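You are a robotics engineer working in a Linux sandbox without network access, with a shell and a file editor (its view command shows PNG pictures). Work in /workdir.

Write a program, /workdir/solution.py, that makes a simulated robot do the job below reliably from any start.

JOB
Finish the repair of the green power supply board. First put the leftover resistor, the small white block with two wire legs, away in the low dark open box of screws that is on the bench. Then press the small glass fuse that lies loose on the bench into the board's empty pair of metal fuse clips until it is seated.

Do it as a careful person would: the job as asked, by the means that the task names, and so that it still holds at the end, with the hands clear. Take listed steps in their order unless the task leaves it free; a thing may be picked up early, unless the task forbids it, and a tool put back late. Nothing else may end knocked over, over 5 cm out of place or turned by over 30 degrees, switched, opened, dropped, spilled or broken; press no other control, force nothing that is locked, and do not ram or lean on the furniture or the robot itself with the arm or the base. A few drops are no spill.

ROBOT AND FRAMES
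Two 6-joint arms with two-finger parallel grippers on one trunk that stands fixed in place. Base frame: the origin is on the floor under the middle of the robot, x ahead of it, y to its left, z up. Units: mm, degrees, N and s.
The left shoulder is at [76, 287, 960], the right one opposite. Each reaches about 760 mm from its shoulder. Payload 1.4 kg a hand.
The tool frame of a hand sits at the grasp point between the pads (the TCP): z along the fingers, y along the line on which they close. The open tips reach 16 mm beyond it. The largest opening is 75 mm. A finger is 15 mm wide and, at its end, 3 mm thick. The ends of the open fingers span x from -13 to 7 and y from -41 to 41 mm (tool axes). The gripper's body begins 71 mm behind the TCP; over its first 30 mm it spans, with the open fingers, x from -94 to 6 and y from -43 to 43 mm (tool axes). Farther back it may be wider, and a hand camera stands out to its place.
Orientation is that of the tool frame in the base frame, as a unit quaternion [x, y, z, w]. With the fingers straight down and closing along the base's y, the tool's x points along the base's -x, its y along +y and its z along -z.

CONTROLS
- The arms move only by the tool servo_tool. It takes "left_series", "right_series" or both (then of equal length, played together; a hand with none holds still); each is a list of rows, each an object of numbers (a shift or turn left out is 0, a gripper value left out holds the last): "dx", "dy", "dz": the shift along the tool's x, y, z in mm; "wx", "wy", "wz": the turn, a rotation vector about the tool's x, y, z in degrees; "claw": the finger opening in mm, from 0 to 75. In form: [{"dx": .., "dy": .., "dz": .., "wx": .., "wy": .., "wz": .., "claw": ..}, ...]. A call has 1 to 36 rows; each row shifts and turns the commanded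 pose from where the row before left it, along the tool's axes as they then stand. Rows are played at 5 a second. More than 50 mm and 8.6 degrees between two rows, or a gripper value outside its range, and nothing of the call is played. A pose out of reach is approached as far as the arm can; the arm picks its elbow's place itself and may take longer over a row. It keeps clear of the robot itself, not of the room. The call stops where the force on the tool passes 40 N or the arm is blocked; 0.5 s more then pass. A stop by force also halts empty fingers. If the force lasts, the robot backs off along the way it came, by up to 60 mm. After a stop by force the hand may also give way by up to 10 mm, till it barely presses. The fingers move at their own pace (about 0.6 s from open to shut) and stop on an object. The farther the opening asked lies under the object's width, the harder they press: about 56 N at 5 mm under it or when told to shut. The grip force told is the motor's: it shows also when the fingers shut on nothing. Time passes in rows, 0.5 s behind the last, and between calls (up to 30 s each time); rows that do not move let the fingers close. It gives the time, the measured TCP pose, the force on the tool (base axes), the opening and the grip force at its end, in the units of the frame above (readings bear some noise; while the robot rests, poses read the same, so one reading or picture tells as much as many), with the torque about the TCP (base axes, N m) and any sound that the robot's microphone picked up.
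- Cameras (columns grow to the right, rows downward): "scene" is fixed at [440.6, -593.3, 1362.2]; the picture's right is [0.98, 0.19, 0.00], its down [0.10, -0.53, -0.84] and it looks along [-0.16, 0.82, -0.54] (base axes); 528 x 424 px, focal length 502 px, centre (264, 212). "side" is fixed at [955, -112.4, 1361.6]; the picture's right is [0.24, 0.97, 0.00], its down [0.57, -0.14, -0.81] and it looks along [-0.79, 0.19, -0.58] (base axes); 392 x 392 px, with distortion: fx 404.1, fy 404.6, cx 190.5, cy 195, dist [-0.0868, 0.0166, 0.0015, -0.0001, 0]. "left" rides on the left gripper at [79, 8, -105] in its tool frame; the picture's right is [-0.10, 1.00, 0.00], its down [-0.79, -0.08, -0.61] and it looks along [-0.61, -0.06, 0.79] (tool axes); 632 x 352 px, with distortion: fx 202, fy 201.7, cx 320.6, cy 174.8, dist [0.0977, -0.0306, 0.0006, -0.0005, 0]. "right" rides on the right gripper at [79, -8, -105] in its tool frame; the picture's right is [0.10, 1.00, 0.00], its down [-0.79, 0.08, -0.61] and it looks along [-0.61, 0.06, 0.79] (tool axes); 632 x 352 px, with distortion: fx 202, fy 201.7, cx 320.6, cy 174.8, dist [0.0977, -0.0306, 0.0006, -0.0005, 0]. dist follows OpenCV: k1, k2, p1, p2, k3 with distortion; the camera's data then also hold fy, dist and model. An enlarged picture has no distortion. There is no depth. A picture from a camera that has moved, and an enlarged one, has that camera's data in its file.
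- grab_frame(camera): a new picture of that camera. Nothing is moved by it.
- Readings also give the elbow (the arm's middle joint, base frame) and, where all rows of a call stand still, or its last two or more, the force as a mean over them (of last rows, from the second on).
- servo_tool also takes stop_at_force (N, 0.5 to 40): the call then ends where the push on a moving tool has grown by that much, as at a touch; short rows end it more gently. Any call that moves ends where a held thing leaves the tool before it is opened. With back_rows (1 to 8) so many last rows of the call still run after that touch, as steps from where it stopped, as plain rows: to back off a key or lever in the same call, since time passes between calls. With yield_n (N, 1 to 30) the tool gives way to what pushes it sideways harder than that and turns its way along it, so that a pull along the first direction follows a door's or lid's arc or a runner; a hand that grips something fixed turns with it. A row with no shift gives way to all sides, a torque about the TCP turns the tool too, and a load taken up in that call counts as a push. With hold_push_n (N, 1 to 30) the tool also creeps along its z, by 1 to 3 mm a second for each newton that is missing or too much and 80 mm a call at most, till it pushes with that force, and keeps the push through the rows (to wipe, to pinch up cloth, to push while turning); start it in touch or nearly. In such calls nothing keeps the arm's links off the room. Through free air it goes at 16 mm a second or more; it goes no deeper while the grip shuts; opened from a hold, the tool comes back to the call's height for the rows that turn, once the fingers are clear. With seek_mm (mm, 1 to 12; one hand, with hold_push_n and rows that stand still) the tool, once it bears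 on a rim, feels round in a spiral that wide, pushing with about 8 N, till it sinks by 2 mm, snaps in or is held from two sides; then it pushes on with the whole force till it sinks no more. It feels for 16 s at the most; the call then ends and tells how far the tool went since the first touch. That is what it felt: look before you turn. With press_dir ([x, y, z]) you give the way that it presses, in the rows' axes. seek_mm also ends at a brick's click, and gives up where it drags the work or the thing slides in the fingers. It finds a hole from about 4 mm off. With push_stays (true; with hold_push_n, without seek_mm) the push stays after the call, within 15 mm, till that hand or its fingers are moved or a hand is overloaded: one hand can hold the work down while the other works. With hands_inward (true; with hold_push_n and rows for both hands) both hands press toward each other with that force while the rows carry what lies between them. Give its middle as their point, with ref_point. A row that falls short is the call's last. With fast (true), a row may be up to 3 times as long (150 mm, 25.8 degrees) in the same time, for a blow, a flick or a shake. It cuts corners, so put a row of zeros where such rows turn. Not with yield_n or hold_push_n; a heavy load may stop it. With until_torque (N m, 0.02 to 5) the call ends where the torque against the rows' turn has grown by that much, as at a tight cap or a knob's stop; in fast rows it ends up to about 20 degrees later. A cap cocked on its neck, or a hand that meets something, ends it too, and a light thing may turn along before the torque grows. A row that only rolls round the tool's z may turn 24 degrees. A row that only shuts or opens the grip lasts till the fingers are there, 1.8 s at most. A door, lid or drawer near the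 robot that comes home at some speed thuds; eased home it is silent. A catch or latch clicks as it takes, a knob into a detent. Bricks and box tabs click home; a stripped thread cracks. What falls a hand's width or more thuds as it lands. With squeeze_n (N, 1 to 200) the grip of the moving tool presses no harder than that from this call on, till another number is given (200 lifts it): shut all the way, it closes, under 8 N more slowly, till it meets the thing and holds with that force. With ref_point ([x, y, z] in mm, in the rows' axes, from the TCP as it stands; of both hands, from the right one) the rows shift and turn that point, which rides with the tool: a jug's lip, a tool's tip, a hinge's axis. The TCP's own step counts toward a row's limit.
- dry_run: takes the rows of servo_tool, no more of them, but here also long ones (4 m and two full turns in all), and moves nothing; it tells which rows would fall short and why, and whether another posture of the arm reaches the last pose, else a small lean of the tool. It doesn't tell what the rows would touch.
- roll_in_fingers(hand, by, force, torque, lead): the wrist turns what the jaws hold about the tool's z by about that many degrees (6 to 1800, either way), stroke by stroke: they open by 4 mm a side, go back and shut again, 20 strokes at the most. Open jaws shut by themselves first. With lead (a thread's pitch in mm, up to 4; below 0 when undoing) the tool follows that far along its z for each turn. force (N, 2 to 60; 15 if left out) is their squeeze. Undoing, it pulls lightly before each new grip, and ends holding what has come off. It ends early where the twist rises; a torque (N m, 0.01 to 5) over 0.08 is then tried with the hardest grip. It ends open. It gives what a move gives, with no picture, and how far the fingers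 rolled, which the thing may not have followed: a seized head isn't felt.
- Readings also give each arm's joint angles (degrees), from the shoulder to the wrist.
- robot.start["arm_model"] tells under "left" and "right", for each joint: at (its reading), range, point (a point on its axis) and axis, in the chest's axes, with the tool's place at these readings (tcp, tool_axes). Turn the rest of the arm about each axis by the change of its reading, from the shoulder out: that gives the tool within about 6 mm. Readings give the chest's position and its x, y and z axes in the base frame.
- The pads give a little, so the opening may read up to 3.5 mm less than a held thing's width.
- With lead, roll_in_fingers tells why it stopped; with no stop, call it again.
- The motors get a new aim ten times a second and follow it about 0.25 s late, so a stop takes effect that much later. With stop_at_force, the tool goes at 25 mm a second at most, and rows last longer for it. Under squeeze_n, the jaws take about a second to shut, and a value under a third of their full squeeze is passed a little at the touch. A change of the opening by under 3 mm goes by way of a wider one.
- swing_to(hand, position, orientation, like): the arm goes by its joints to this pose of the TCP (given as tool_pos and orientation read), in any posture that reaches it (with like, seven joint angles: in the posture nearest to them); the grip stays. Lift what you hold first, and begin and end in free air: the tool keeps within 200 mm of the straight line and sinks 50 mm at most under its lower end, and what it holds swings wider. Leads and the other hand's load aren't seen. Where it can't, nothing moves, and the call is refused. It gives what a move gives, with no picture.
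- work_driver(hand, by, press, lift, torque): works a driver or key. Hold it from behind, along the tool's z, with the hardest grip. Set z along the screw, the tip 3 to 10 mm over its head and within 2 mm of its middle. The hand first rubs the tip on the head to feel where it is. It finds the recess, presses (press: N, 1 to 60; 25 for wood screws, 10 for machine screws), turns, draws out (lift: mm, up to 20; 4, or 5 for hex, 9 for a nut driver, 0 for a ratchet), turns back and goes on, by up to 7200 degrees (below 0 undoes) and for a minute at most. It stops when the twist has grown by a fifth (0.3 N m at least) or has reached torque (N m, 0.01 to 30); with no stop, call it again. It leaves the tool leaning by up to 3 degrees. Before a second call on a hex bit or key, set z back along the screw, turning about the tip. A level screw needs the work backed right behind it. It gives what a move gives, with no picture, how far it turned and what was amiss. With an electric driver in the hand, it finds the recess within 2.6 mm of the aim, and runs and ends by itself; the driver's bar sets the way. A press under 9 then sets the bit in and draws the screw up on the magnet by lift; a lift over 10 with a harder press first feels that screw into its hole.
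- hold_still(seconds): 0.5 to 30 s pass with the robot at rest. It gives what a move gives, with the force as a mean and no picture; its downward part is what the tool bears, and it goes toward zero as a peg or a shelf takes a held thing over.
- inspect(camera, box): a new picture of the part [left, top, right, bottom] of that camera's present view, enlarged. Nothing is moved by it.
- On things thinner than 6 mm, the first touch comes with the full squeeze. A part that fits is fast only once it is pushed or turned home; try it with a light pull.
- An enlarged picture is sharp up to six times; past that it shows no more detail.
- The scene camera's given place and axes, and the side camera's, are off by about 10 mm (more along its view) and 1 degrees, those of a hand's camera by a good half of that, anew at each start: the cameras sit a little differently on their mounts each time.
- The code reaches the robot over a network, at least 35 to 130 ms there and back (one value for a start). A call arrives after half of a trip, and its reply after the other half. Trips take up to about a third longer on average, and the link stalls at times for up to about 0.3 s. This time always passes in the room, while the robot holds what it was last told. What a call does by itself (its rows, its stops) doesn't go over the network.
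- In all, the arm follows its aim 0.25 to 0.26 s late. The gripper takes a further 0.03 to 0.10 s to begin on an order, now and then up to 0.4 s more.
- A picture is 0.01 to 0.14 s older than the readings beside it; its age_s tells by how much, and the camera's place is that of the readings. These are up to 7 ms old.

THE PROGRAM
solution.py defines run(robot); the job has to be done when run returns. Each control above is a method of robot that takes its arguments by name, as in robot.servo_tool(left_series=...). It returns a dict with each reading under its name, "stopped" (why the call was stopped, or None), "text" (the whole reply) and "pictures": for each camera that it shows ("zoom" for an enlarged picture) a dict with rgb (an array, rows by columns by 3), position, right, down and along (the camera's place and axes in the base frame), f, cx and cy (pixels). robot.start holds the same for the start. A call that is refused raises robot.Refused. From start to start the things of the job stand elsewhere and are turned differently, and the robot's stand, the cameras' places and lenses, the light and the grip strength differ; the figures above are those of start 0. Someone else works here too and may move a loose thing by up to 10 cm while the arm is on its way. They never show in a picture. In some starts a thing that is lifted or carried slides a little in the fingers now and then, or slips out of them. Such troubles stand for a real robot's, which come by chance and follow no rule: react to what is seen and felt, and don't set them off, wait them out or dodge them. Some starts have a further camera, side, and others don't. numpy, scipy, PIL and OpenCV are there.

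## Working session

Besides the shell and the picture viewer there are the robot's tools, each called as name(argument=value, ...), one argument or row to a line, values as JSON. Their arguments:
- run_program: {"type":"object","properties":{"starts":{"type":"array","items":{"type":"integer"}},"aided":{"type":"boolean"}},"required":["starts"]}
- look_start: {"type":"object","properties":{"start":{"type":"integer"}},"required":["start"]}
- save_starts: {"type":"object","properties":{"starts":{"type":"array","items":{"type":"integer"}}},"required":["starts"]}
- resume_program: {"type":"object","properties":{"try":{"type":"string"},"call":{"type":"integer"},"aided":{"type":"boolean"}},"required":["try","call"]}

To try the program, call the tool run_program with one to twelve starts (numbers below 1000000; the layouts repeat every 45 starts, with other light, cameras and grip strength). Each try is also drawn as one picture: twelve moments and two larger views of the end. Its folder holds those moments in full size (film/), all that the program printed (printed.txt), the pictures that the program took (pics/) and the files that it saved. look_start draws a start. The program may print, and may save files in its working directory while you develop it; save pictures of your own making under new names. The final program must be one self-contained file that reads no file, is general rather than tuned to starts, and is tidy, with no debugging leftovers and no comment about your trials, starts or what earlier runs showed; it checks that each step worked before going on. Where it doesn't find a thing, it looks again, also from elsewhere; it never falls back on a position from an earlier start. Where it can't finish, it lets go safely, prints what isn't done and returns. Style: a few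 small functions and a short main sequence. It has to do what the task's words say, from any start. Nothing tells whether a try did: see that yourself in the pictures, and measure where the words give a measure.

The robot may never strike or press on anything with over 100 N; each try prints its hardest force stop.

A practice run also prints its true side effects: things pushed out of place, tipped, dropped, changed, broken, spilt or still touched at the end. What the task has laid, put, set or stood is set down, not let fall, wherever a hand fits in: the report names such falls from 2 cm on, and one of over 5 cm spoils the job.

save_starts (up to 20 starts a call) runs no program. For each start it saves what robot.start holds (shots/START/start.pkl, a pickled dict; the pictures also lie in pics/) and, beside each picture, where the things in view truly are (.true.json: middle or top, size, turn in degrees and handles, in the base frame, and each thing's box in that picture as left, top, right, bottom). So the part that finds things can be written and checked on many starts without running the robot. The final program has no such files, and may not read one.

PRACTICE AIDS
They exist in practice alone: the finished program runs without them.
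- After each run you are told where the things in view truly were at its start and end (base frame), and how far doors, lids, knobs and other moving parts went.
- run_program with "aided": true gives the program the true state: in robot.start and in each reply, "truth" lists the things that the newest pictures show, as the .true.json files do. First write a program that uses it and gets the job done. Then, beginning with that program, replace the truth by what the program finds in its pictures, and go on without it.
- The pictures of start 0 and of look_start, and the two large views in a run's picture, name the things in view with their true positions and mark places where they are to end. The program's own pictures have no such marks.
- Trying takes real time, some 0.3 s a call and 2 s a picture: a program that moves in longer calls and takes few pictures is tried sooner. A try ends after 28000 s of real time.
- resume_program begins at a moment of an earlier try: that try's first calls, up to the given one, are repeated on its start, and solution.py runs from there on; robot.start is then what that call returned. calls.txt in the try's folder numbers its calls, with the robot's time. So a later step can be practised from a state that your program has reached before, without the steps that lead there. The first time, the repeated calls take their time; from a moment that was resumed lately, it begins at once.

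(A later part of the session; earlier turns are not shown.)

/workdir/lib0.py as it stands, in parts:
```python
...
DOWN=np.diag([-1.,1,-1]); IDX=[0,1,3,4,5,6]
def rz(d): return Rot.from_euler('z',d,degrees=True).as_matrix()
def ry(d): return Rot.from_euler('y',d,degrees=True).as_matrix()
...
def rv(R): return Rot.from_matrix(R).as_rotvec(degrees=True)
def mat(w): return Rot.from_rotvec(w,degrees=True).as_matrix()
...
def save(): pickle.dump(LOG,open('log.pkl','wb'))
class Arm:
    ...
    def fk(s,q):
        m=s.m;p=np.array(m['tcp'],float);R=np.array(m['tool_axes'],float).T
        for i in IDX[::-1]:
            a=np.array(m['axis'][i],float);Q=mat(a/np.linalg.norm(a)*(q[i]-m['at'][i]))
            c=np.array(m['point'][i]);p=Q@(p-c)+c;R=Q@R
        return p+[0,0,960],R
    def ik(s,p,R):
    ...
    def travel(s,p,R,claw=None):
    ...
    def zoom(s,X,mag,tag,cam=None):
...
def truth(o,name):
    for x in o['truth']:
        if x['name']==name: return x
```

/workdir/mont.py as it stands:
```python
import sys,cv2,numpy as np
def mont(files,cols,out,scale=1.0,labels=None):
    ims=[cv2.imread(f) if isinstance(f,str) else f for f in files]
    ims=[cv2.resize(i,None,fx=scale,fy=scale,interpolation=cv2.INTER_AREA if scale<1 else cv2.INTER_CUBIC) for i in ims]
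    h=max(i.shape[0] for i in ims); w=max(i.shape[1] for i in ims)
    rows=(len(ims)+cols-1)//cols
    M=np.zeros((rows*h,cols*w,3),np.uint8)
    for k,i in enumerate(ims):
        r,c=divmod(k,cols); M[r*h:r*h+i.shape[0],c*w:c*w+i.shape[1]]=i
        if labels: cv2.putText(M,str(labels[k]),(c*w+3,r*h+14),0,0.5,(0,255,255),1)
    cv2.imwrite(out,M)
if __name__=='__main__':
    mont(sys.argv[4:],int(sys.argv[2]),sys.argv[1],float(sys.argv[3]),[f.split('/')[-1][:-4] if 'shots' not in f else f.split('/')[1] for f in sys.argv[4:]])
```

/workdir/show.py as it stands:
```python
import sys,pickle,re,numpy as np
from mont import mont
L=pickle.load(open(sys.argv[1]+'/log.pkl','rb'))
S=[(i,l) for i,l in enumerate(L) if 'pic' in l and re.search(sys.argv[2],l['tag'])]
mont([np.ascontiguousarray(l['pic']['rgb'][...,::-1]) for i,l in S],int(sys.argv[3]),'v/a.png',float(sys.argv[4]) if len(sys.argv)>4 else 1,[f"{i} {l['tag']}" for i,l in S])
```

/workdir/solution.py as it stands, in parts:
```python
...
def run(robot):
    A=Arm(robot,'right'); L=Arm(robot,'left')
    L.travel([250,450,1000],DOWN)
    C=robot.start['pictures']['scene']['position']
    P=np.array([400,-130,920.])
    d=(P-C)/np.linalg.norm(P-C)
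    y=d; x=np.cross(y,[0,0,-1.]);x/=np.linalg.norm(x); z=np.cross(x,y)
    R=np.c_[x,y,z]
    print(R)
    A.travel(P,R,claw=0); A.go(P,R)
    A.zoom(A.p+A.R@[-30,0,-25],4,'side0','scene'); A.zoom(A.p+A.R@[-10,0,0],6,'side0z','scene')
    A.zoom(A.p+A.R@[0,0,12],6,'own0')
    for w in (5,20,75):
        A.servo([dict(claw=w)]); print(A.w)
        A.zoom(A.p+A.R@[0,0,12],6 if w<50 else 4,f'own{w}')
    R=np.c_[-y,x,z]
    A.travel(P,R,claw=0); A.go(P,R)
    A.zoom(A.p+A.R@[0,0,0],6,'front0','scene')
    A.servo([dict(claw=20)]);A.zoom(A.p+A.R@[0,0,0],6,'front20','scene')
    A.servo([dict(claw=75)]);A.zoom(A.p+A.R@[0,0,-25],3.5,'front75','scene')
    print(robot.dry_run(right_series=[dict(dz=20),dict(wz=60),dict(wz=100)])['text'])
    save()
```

```bash
cd /workdir; cat > t3.py <<'E'
exec(open('lib0.py').read())
class R_: start=pickle.load(open('shots/0/start.pkl','rb'))
A=Arm(R_,'right');C=R_.start['pictures']['scene']['position']
for P in ([330,-230,880],[350,-250,880],[300,-200,900],[380,-250,870]):
    P=np.array(P,float);d=(P-C)/np.linalg.norm(P-C)
    y=d; x=np.cross(y,[0,0,-1.]);x/=np.linalg.norm(x); z=np.cross(x,y)
    print(P,A.ik(P,np.c_[x,y,z]),A.ik(P,np.c_[-y,x,z]))
E
python3 t3.py; sed -i 's/\[400,-130,920.\]/[330,-220,890.]/' solution.py
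```

```text
[ 330. -230.  880.] (array([ 37.17,  31.93,   0.  , 103.76,  68.01, 137.49,  30.79]), np.float64(1.930712695732012e-13)) (array([ 44.62,  33.27,   0.  , 112.48,  64.78, 134.08, -49.7 ]), np.float64(7.082315189258598e-14))
[ 350. -250.  880.] (array([ 32.58,  33.98,   0.  , 101.33,  67.22, 140.06,  28.43]), np.float64(3.5502596860003426e-12)) (array([ 39.41,  35.  ,   0.  , 110.75,  63.75, 137.06, -52.29]), np.float64(9.921134114374375e-14))
[ 300. -200.  900.] (array([ 43.91,  27.  ,   0.  , 104.23,  73.2 , 132.57,  33.88]), np.float64(1.2555749800513508e-11)) (array([ 52.31,  28.01,   0.  , 112.44,  70.37, 128.67, -46.31]), np.float64(1.8905031858443967e-13))
[ 380. -250.  870.] (array([ 29.38,  42.87,   0.  ,  89.39,  72.82, 140.34,  31.31]), np.float64(8.648404853433436e-14)) (array([ 35.56,  43.35,   0.  ,  99.37,  68.6 , 137.41, -50.41]), np.float64(4.871020559410597e-13))
```

run_program(
  starts=[0],
  aided=true,
)

```text
start 0: the program ran to its end; ended at 16 s after 20 calls; force stops 0; side effects: none; picture: runs/007_start0/film.png
truly, at the start (base frame, mm): power resistor middle [359.0, 149.0, 784.0], turned 105.0 degrees; box of wood screws middle [457.0, 226.0, 806.0], turned -160.0 degrees; power supply board middle [459.0, -29.0, 813.0], turned 40.0 degrees; fan rotor middle [455.0, -25.0, 797.0], turned to -0.0 degrees (shut 0.0, open 360.0); glass fuse middle [440.0, -180.0, 783.0], turned -90.0 degrees; board wire middle [563.0, -7.0, 792.0]; board wire middle [565.0, -16.0, 792.0]
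truly, at the end (base frame, mm): power resistor middle [359.0, 149.0, 784.0], turned 105.0 degrees; box of wood screws middle [457.0, 226.0, 806.0], turned -160.0 degrees; power supply board middle [459.0, -29.0, 813.0], turned 40.0 degrees; glass fuse middle [440.0, -180.0, 783.0], turned -90.0 degrees; fan rotor middle [455.0, -25.0, 797.0], turned to -0.0 degrees (shut 0.0, open 360.0); board wire middle [565.0, -16.0, 792.0]; board wire middle [563.0, -7.0, 792.0]; right bench drawer middle [531.0, -375.0, 666.0], slid to 0.0 (shut 0.0, open 300.0); air gun hose middle [727.0, -106.0, 811.0]; iron cord middle [752.0, -211.0, 788.0]; charging plug middle [719.0, -398.0, 784.0], turned -165.0 degrees
truly, parts that move: fan rotor turns from 0 (shut) to 360 (open) degrees: -0 at the start, -0 to -0 on the way, -0 at the end; right bench drawer slides from 0 (shut) to 300 (open) mm: 0 at the start, 0 to 0 on the way, 0 at the end
go [ 250.  450. 1000.] err [-0.8  2.6  0.1] [0.46 0.34 0.  ] F [4.7 1.3 3.3] w 75.0 q [-33.   2.   0.  98.  80.  91. -33.] None t 2.8
[[-0.96 -0.18  0.22]
 [-0.28  0.61 -0.74]
 [-0.   -0.77 -0.64]]
go [ 330. -220.  890.] err [0.8 4.1 2.2] [ 0.96 -0.14 -0.11] F [-1.4 -0.6  0. ] w 0.0 q [ 38.  31.   0. 100.  72. 135.  32.] None t 4.9
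go [ 330. -220.  890.] err [ 0.6 -0.4 -0.2] [-0.35 -0.07 -0.1 ] F [0.1 1.  0.8] w 0.0 q [ 38.  32.   0. 101.  72. 136.  32.] None t 5.7
6.0
20.1
74.6
go [ 330. -220.  890.] err [ 0.5 -2.4  1.3] [-0.6  -0.91 -0.12] F [0.6 1.  1.2] w 0.0 q [ 45.  32.   0. 110.  68. 133. -48.] None t 12.5
go [ 330. -220.  890.] err [-0.7 -1.  -0.8] [-0.18  0.5   0.24] F [ 0.8  0.8 -0.5] w 0.0 q [ 46.  32.   0. 110.  68. 132. -49.] None t 13.2
every row is in reach
```

```bash
cd /workdir; python3 - <<'E'
import pickle,numpy as np
from mont import mont
L=pickle.load(open('runs/007_start0/log.pkl','rb'))
g=(255*(np.arange(256)/255)**0.6).astype(np.uint8)
mont([g[np.ascontiguousarray(l['pic']['rgb'][...,::-1])] for l in L],3,'v/a.png',1,[l['tag'] for l in L])
for l in L: print(l['tag'],l['pic']['f'],np.linalg.norm(l['pic']['position']-l['p'])/l['pic']['f'],l['w'])
E
```

```text
side0 2006.1 0.3049767389783828 0.0
side0z 3007.8 0.20340908174231453 0.0
own0 1210.3 0.10860663069423375 0.0
own5 1210.3 0.10886297562916586 6.0
own20 1210.3 0.10875600327729638 20.1
own75 809.2 0.16273217577767649 74.6
front0 3009.2 0.20342517108310695 0.0
front20 3007.8 0.20352533121689062 20.1
front75 1754.9 0.34890966780032834 74.5
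```

View /workdir/v/a.png

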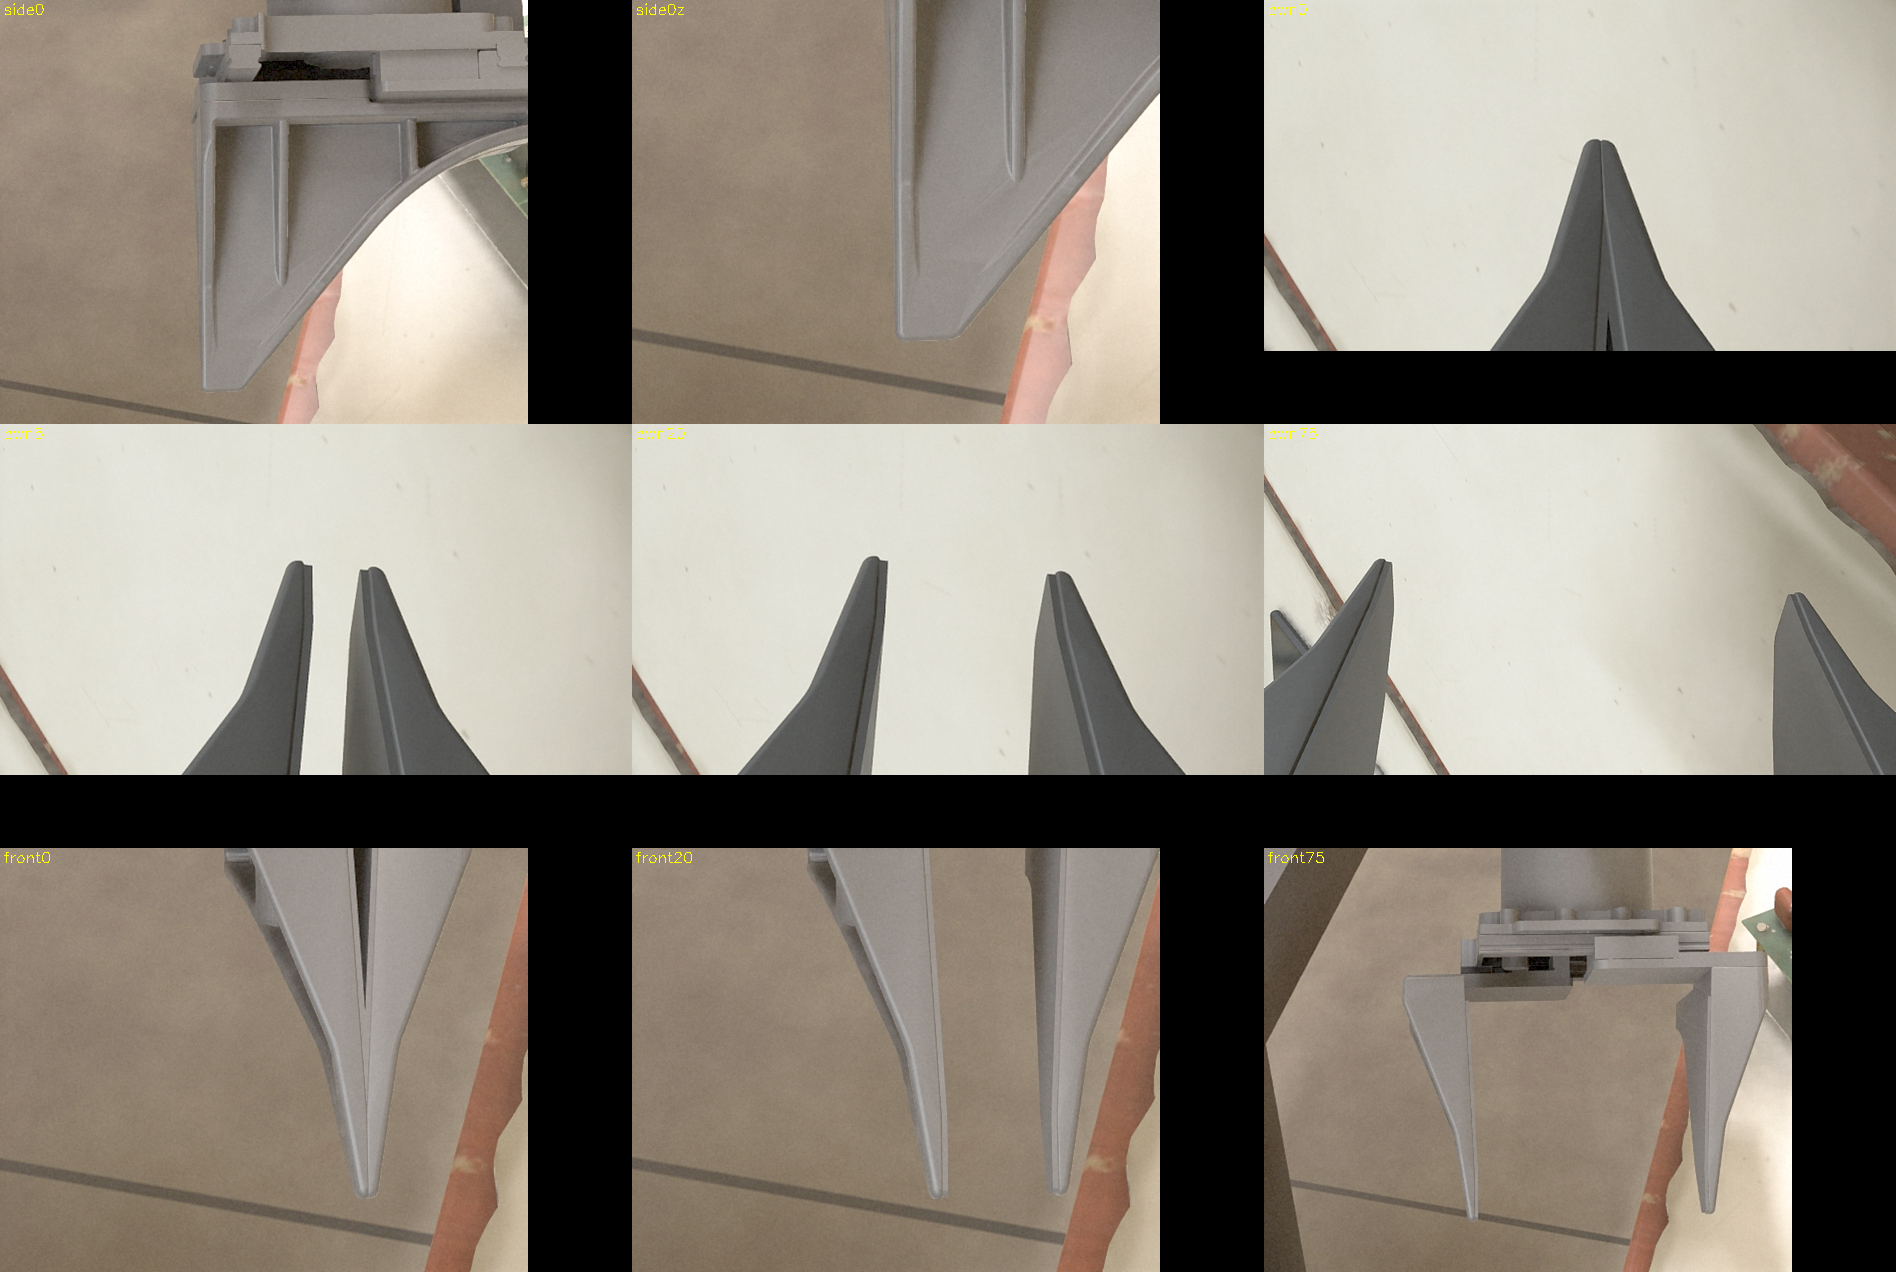

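```bash
cd /workdir; cat > ba.py <<'E'
exec(open('lib0.py').read())
from scipy.sparse import lil_matrix
L=pickle.load(open('runs/005_start27/log.pkl','rb'))
V=[(i,l) for i,l in enumerate(L) if l['cam']=='right']
B=rz(-17);O=np.array([401,-50,815.])
def K(p): return np.array([[p['f'],0,p['cx']],[0,p['f'],p['cy']],[0,0,1.]])
poses=[];pid=[]
for i,l in V:
    p=l['pic'];Rc=np.array([p['right'],p['down'],p['along']]);Rc=Rot.from_matrix(Rc).as_matrix()
    R=Rc@B;t=Rc@(O-p['position'])
    if not poses or np.linalg.norm(poses[-1][1]-t)>2: poses.append((R,t))
    pid.append(len(poses)-1)
S=8
M=np.array([[1/S,0,-95],[0,-1/S,95],[0,0,1]])
def rect(p,R,t):
    H=K(p)@np.c_[R[:,:2],t]@M
    return cv2.warpPerspective(p['rgb'],H,(190*S,190*S),flags=cv2.INTER_CUBIC|cv2.WARP_INVERSE_MAP),H
sift=cv2.SIFT_create(contrastThreshold=0.01);F=[]
for (i,l),k in zip(V,pid):
    im,H=rect(l['pic'],*poses[k]);g=im[...,1].astype(int)-im[...,0]
    mask=cv2.dilate(cv2.morphologyEx((g>5).astype(np.uint8),cv2.MORPH_OPEN,np.ones((5,5))),np.ones((15,15)))
    kp,d=sift.detectAndCompute(cv2.createCLAHE(3,(12,12)).apply(im[...,0]),mask)
    xy=np.array([q.pt for q in kp]);F.append((xy,d,cv2.perspectiveTransform(xy[None],H)[0]))
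pairs=[]
for a in range(len(V)):
    for b in range(a):
        if pid[a]==pid[b]: continue
        m=[x for x,y in cv2.BFMatcher().knnMatch(F[a][1],F[b][1],k=2) if x.distance<.75*y.distance]
        if len(m)<12: continue
        ia=np.array([x.queryIdx for x in m]);ib=np.array([x.trainIdx for x in m])
        H,inl=cv2.findHomography(F[a][0][ia],F[b][0][ib],cv2.RANSAC,2.5)
        if H is None or inl.sum()<12: continue
        inl=inl.ravel()>0;pairs.append((a,b,F[a][2][ia[inl]],F[b][2][ib[inl]]))
print(len(pairs),sum(len(p[2]) for p in pairs),len(poses))
Ks=[K(l['pic']) for i,l in V]
def unpack(x): return [(mat(x[6*k:6*k+3])@R,t+x[6*k+3:6*k+6]) for k,(R,t) in enumerate(poses)]
def res(x):
    P=unpack(x);Hi=[np.linalg.inv(Ks[a]@np.c_[P[pid[a]][0][:,:2],P[pid[a]][1]]) for a in range(len(V))]
    r=[]
    for a,b,ua,ub in pairs:
        A_=cv2.perspectiveTransform(ua[None],Hi[a])[0];Hb=np.linalg.inv(Hi[b])
        r.append((cv2.perspectiveTransform(A_[None],Hb)[0]-ub).ravel()*(400/Ks[b][0,0])**.5)
    c=np.array([-R.T@t for R,t in P]);c0=np.array([-R.T@t for R,t in poses])
    return np.concatenate(r+[(c-c0).ravel()*.05])
r=least_squares(res,np.zeros(6*len(poses)),loss='soft_l1',f_scale=.3,max_nfev=40)
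print(np.median(abs(r.fun)));P=unpack(r.x)
for (R,t),(R0,t0) in zip(P,poses): print(-R0.T@t0,-R.T@t+R0.T@t0,rv(R.T@R0))
pickle.dump((V,pid,P,poses),open('ba.pkl','wb'))
st=[]
for (i,l),k in zip(V,pid):
    im,H=rect(l['pic'],*P[k]);im=im.astype(np.float32);im[im.sum(2)==0]=np.nan
    if 'full' in l['tag']: st.append(im)
cv2.imwrite('v/a.png',np.nan_to_num(np.nanmedian(st,0))[...,::-1]*1.4)
E
python3 ba.py 2>&1 | grep -v Warn
```

```text
[ WARN:0@25.629] global loadsave.cpp:1063 imwrite_ Unsupported depth image for selected encoder is fallbacked to CV_8U.
149 9698 11
0.15727687530731124
[-21.02  18.15 198.3 ] [-1.79  1.52 -6.06] [-4.31  2.52  2.21]
[-21.07  13.85 179.7 ] [-1.95  1.44 -7.51] [-4.31  2.58  2.21]
[-23.19   0.96 196.1 ] [-0.61  2.47  0.19] [-3.8   2.43  1.84]
[-50.95 -24.88 175.  ] [ 0.04  1.18 -0.13] [-3.98  2.69  1.9 ]
[-48.31 -75.94 184.3 ] [0.81 1.54 6.79] [-3.93  2.91  1.9 ]
[ -16.78 -107.92  180.8 ] [1.62 0.23 8.55] [-4.06  3.32  1.95]
[  31.31 -112.67  174.1 ] [2.54 0.19 5.4 ] [-4.86  3.46  2.13]
[ 23.3  -11.91 197.1 ] [ 0.17 -3.47  1.92] [-5.23  2.33  1.95]
[ 71.79 -83.98 177.8 ] [-0.19  0.26 -0.72] [-5.36  2.9   2.23]
[ 26.94  -1.59 195.3 ] [-0.29 -5.3  -2.76] [-5.61  1.81  1.92]
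[ 81.65 -56.71 182.6 ] [-0.23 -1.66 -5.72] [-5.45  2.72  2.04]
```

View /workdir/v/a.png

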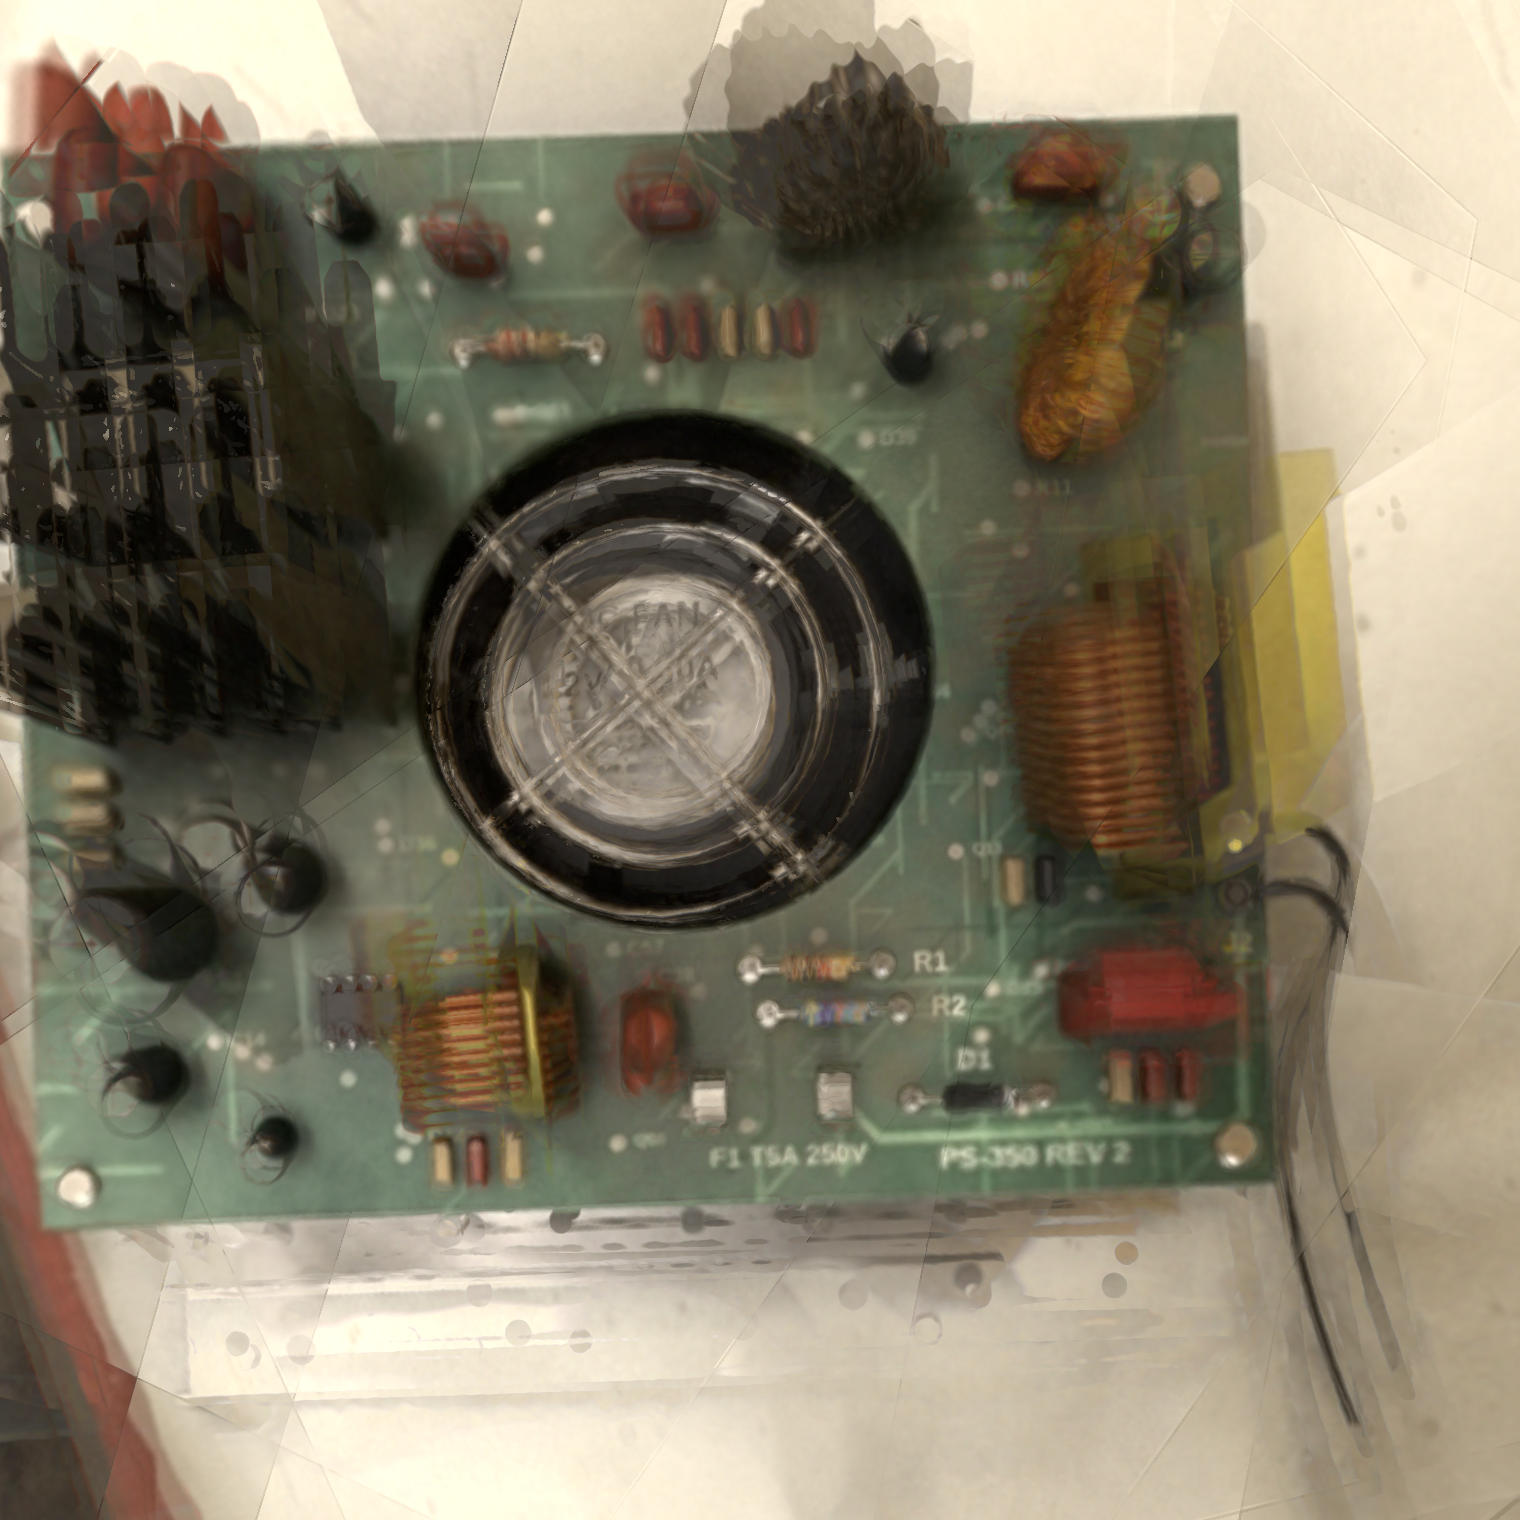

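```bash
cd /workdir; cat > t4.py <<'E'
exec(open('lib0.py').read())
import json,glob
def things(s):
    th={}
    for f in glob.glob(f'shots/{s}/pics/*.true.json'):
        for t in json.load(open(f))['things']: th[t['name']]=t
    return th
class R_: start=pickle.load(open('shots/0/start.pkl','rb'))
A=Arm(R_,'right');Lf=Arm(R_,'left')
def minlean(A,P,yaw):
    rg=np.array(A.m['range']);best=(99,)
    R0=rz(yaw)@DOWN
    for j7 in (-80,80):
        q=np.array([20,50,0,50,65,90,j7],float)
        def f(x):
            qq=q.copy();qq[IDX]=x;a,b=A.fk(qq);w=rv(R0.T@b)
            return np.r_[(a-P),w[0]*.02,w[1]*.02,w[2]]
        r=least_squares(f,q[IDX],bounds=(rg[IDX,0]+4,rg[IDX,1]-4),max_nfev=60)
        if np.abs(r.fun[[0,1,2,5]]).max()<1:
            c=(np.hypot(*r.fun[3:5])*50,r.fun[3]*50,r.fun[4]*50,r.x[-1])
            if c<best: best=c
    return 'none'.ljust(24) if len(best)==1 else 'rx%4.0f ry%4.0f J7%5.0f   '%best[1:]
for s in range(40):
    th=things(s);b=th['power supply board'];c=np.array(b['centre'])+rz(b['yaw'])@[14.6,-46.5,0];c[2]=855
    print(s,c[:2].round(),'r%4.0f'%np.hypot(c[0]-60,c[1]+300),'yaw%5.0f'%b['yaw'],'| cam-x:',minlean(A,c,b['yaw']),'| cam+x:',minlean(A,c,b['yaw']+180),flush=True)
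E
time python3 t4.py
```

```text
0 [500. -55.] r 504 yaw   40 | cam-x: rx   1 ry  -7 J7  -10    | cam+x: rx  76 ry  39 J7  114   
1 [633. -37.] r 631 yaw   55 | cam-x: rx  17 ry -31 J7  -28    | cam+x: rx  59 ry  72 J7 -114   
2 [522.  -8.] r 547 yaw   32 | cam-x: rx  -0 ry -17 J7    0    | cam+x: none                    
3 [454.  60.] r 533 yaw  146 | cam-x: rx   3 ry   1 J7  -99    | cam+x: rx  -7 ry  -2 J7   72   
4 [ 464. -123.] r 442 yaw  -23 | cam-x: rx  -0 ry  -0 J7   43    | cam+x: rx -27 ry  18 J7 -114   
5 [454. -45.] r 469 yaw  -18 | cam-x: rx  -0 ry  -0 J7   47    | cam+x: rx -20 ry  16 J7 -114   
6 [478.  89.] r 571 yaw  163 | cam-x: rx   3 ry  11 J7 -114    | cam+x: rx -15 ry -10 J7   56   
7 [513.  22.] r 555 yaw  112 | cam-x: rx  11 ry  -3 J7  -72    | cam+x: rx  -7 ry   1 J7   99   
8 [503. -33.] r 517 yaw  -89 | cam-x: rx   3 ry   4 J7  114    | cam+x: rx   5 ry  -3 J7  -56   
9 [412. -13.] r 454 yaw  -94 | cam-x: rx  28 ry  18 J7  114    | cam+x: rx   0 ry  -0 J7  -43   
10 [418.  19.] r 480 yaw -128 | cam-x: rx  75 ry  34 J7  114    | cam+x: rx   1 ry  -3 J7   -9   
11 [342. -34.] r 388 yaw  -54 | cam-x: rx   0 ry  -0 J7   91    | cam+x: rx  -0 ry   0 J7  -76   
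12 [577. -14.] r 591 yaw   95 | cam-x: rx  19 ry -10 J7  -62    | cam+x: rx -13 ry   5 J7  110   
13 [410. -80.] r 414 yaw  -91 | cam-x: rx   5 ry   7 J7  114    | cam+x: rx  -0 ry   0 J7  -52   
14 [ 414. -105.] r 405 yaw  -17 | cam-x: rx   0 ry  -0 J7   42    | cam+x: rx -26 ry  18 J7 -114   
15 [483. -23.] r 506 yaw  -10 | cam-x: rx  -4 ry  -4 J7   40    | cam+x: rx -33 ry  31 J7 -114   
16 [439.   8.] r 489 yaw -103 | cam-x: rx  41 ry  32 J7  114    | cam+x: rx   2 ry  -2 J7  -35   
17 [478.  32.] r 534 yaw -158 | cam-x: none                     | cam+x: rx  -4 ry -13 J7   15   
18 [448. -23.] r 477 yaw  170 | cam-x: rx -30 ry  22 J7 -114    | cam+x: rx  -0 ry  -0 J7   42   
19 [ 535. -101.] r 515 yaw   -8 | cam-x: rx  -4 ry  -8 J7   28    | cam+x: rx -53 ry  43 J7 -114   
20 [444.  52.] r 521 yaw -177 | cam-x: rx -39 ry  39 J7 -114    | cam+x: rx  -6 ry  -7 J7   37   
21 [500. -20.] r 521 yaw   70 | cam-x: rx   6 ry  -8 J7  -35    | cam+x: rx  43 ry  41 J7  114   
22 [440. -69.] r 445 yaw -140 | cam-x: rx  74 ry  26 J7  114    | cam+x: rx   0 ry  -0 J7   -8   
23 [564.   6.] r 590 yaw   80 | cam-x: rx  17 ry -17 J7  -46    | cam+x: none                    
24 [456.   8.] r 502 yaw -167 | cam-x: rx -60 ry  41 J7 -114    | cam+x: rx  -3 ry  -6 J7   23   
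25 [602. -42.] r 600 yaw   92 | cam-x: rx  21 ry -11 J7  -63    | cam+x: rx -14 ry   5 J7  109   
26 [ 471. -103.] r 456 yaw   19 | cam-x: rx  -0 ry  -0 J7    6    | cam+x: rx -77 ry  28 J7 -114   
27 [401. -99.] r 396 yaw  -17 | cam-x: rx   0 ry   0 J7   43    | cam+x: rx -22 ry  17 J7 -114   
28 [ 591. -102.] r 567 yaw   -9 | cam-x: rx -10 ry -18 J7   27    | cam+x: none                    
29 [477. -10.] r 508 yaw -173 | cam-x: rx -56 ry  42 J7 -114    | cam+x: rx  -3 ry  -6 J7   26   
30 [451. -48.] r 465 yaw   83 | cam-x: rx  -0 ry  -0 J7  -46    | cam+x: rx  22 ry  16 J7  114   
31 [ 448. -135.] r 422 yaw  -73 | cam-x: rx   0 ry  -0 J7   90    | cam+x: rx  -0 ry   0 J7  -78   
32 [418. -22.] r 454 yaw -108 | cam-x: rx  46 ry  27 J7  114    | cam+x: rx   0 ry  -0 J7  -31   
33 [545. -64.] r 539 yaw   64 | cam-x: rx   8 ry -11 J7  -35    | cam+x: rx  43 ry  47 J7  114   
34 [558.  34.] r 600 yaw  107 | cam-x: rx  21 ry  -8 J7  -69    | cam+x: rx -16 ry   4 J7  103   
35 [514. -12.] r 538 yaw -139 | cam-x: none                     | cam+x: rx   2 ry -15 J7   -8   
36 [463. -72.] r 463 yaw  -84 | cam-x: rx   0 ry  -0 J7  108    | cam+x: rx   0 ry  -0 J7  -62   
37 [417. -11.] r 459 yaw -125 | cam-x: rx  68 ry  31 J7  114    | cam+x: rx   0 ry  -0 J7  -15   
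38 [514. -55.] r 516 yaw   -7 | cam-x: rx  -5 ry  -7 J7   33    | cam+x: rx -46 ry  41 J7 -114   
39 [398. -21.] r 438 yaw -155 | cam-x: rx -68 ry  27 J7 -114    | cam+x: rx   0 ry  -0 J7   13   
real	0m8.977s
user	0m8.688s
sys	0m0.109s
```

```bash
cd /workdir; cat lib0.py > solution.py; cat >> solution.py <<'E'
def run(robot):
    b=truth(robot.start,'power supply board'); c=np.array(b['centre'],float); B=rz(b['yaw'])
    c[2]=815
    clip=c+B@[14.6,-46.5,4]
    A=Arm(robot,'right'); L=Arm(robot,'left')
    L.travel([250,450,1000],DOWN)
    for yaw,off in ((-80,40),(0,20),(70,40),(135,50)):
        R=rz(yaw)@DOWN
        if A.travel(np.r_[(c+rz(yaw)@[off,0,0])[:2],895],R,claw=75) is None: continue
        A.zoom(c,1.6,f'full{yaw}')
        for i in (-50,0,50):
            for j in (-45,45):
                A.zoom(c+rz(yaw)@[i,j,0],5,f'tile{yaw}')
    for yaw,lean,back in ((126,-35,0),(126,-15,-10),(36,-35,0),(-54,-20,0)):
        R=rz(yaw)@DOWN@ry(lean)
        A.travel(clip+[0,0,75],R)
        if A.travel(clip+rz(yaw)@[back-10,0,0]+[0,0,48],R) is None: continue
        A.zoom(clip,2.5,f'near{yaw}');A.zoom(clip,6,f'clip{yaw}')
        A.travel(clip+[0,0,75],R)
    save()
E
```

```text
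(no output)
```

run_program(
  starts=[11],
  aided=true,
)

```text
start 11: the program ran to its end; ended at 31 s after 45 calls; force stops 0; side effects: none; picture: runs/008_start11/film.png
truly, at the start (base frame, mm): power resistor middle [373.0, 214.0, 784.0], turned -70.0 degrees; box of wood screws middle [443.0, 247.0, 806.0], turned -90.0 degrees; power supply board middle [371.0, 5.0, 813.0], turned -54.0 degrees; board wire middle [378.0, -102.0, 792.0]; board wire middle [387.0, -100.0, 792.0]; fan rotor middle [376.0, 9.0, 797.0], turned to -0.0 degrees (shut 0.0, open 360.0); glass fuse middle [390.0, -180.0, 783.0], turned -90.0 degrees; left bench drawer middle [481.0, 335.0, 666.0], slid to 0.0 (shut 0.0, open 300.0)
truly, at the end (base frame, mm): power resistor middle [373.0, 214.0, 784.0], turned -70.0 degrees; box of wood screws middle [443.0, 247.0, 806.0], turned -90.0 degrees; power supply board middle [371.0, 5.0, 813.0], turned -54.0 degrees; fan rotor middle [376.0, 9.0, 797.0], turned to -0.0 degrees (shut 0.0, open 360.0); board wire middle [378.0, -102.0, 792.0]; board wire middle [387.0, -100.0, 792.0]; glass fuse middle [390.0, -180.0, 783.0], turned -90.0 degrees; air gun hose middle [677.0, -106.0, 811.0]; iron cord middle [702.0, -211.0, 788.0]; right bench drawer middle [481.0, -375.0, 666.0], slid to 0.0 (shut 0.0, open 300.0); left bench drawer middle [481.0, 335.0, 666.0], slid to 0.0 (shut 0.0, open 300.0); air heat knob middle [766.0, 36.0, 848.0], turned to 0.0 degrees (shut 0.0, open 270.0); air flow knob middle [784.0, -11.0, 848.0], turned to 135.0 degrees (shut 0.0, open 270.0)
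truly, parts that move: fan rotor turns from 0 (shut) to 360 (open) degrees: -0 at the start, -0 to -0 on the way, -0 at the end; left bench drawer slides from 0 (shut) to 300 (open) mm: 0 at the start, 0 to 0 on the way, 0 at the end; air heat knob turns from 0 (shut) to 270 (open) degrees: 0 at the start, 0 to 0 on the way, 0 at the end; air flow knob turns from 0 (shut) to 270 (open) degrees: 135 at the start, 135 to 135 on the way, 135 at the end; right bench drawer slides from 0 (shut) to 300 (open) mm: 0 at the start, 0 to 0 on the way, 0 at the end
go [ 250.  450. 1000.] err [-0.6  1.  -0.3] [0.   0.34 0.34] F [6.2 2.4 2.4] w 75.0 q [-33.   2.   0.  98.  80.  90. -33.] None t 2.2
go [377.95 -34.39 895.  ] err [-0.25  2.09  6.3 ] [ 0.61 -0.52  0.55] F [1.1 2.  2.1] w 75.0 q [ 34.  28.   0.  87.  64.  90. 114.] None t 5.0
go [391.   5. 895.] err [ 1.4 -3.4 -2.8] [ 0.    0.57 -1.03] F [-9.1 -6.9 -3. ] w 75.0 q [38. 53.  0. 47. 80. 90. 40.] None t 8.3
unreachable [384.68  42.59 895.  ] 7.407838508056494 [ 48.53  62.21   0.    29.72  86.    90.06 -21.59]
go [335.64  40.36 895.  ] err [-0.44 -0.16 -9.1 ] [-0.97  0.65  0.08] F [3.  4.8 0.2] w 75.0 q [ 57.  42.   0.  68.  71.  90. -78.] None t 13.3
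go [341.96 -34.14 894.  ] err [1.14 0.54 0.6 ] [-0.4  -0.49  0.18] F [ 0.1  0.1 -0.4] w 75.0 q [ 35.  28.   0.  91.  62.  56. -92.] None t 15.6
go [347.84 -42.23 867.  ] err [1.26 1.13 9.1 ] [ 0.83 -1.27  0.23] F [-1.2  0.   1.9] w 75.0 q [ 33.  28.   0.  94.  58.  55. -94.] None t 16.5
go [341.96 -34.14 894.  ] err [-1.66 -4.06 -7.1 ] [-0.39  0.97  0.38] F [-1.8 -1.4 -1.2] w 75.0 q [ 34.  28.   0.  92.  63.  55. -93.] None t 17.5
go [341.96 -34.14 894.  ] err [-2.86  1.74 -3.8 ] [-0.1   0.93 -0.16] F [ 2.1  2.1 -0.7] w 75.0 q [ 43.  28.   0.  90.  62.  74. -82.] None t 18.7
go [353.72 -50.32 867.  ] err [1.38 3.62 7.7 ] [ 0.87 -0.46 -0.28] F [1.7 1.2 0.6] w 75.0 q [ 40.  28.   0.  93.  57.  75. -85.] None t 19.5
go [341.96 -34.14 894.  ] err [-1.06 -3.76 -8.9 ] [-0.67  0.68  0.37] F [-1.5 -1.7 -2.7] w 75.0 q [ 43.  28.   0.  91.  61.  75. -83.] None t 20.5
go [341.96 -34.14 894.  ] err [2.44 2.54 4.5 ] [ 0.16 -0.48  0.06] F [5.8 3.9 1. ] w 75.0 q [ 45.   8.   0. 119.  17.  95.   7.] None t 23.7
go [333.87 -40.02 867.  ] err [1.03 0.82 5.7 ] [ 0.5  -0.6  -0.11] F [2.6 0.2 2. ] w 75.0 q [ 45.   8.   0. 126.  10.  95.   7.] None t 24.7
go [341.96 -34.14 894.  ] err [-3.26 -2.06 -5.7 ] [-0.32  0.27 -0.03] F [-2.1 -2.9 -1.1] w 75.0 q [ 45.   8.   0. 121.  16.  95.   7.] None t 25.7
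go [341.96 -34.14 894.  ] err [0.54 0.34 3.9 ] [ 0.29  0.08 -0.05] F [-3.7 -3.1 -1.1] w 75.0 q [ 45.  29.   0.  86.  68. 109. 100.] None t 29.0
go [336.08 -26.05 867.  ] err [2.52 3.55 3.8 ] [ 0.7  -0.4  -0.09] F [0.5 0.4 2.3] w 75.0 q [ 47.  31.   0.  89.  63. 109. 102.] None t 29.8
go [341.96 -34.14 894.  ] err [ -5.56  -3.66 -13.9 ] [-1.53  1.39 -0.01] F [-0.7  0.1 -3.5] w 75.0 q [ 46.  30.   0.  88.  67. 110. 100.] None t 30.8
```

```bash
cd /workdir; python3 show.py runs/008_start11 '^clip' 2 1.5
```

```text
(no output)
```

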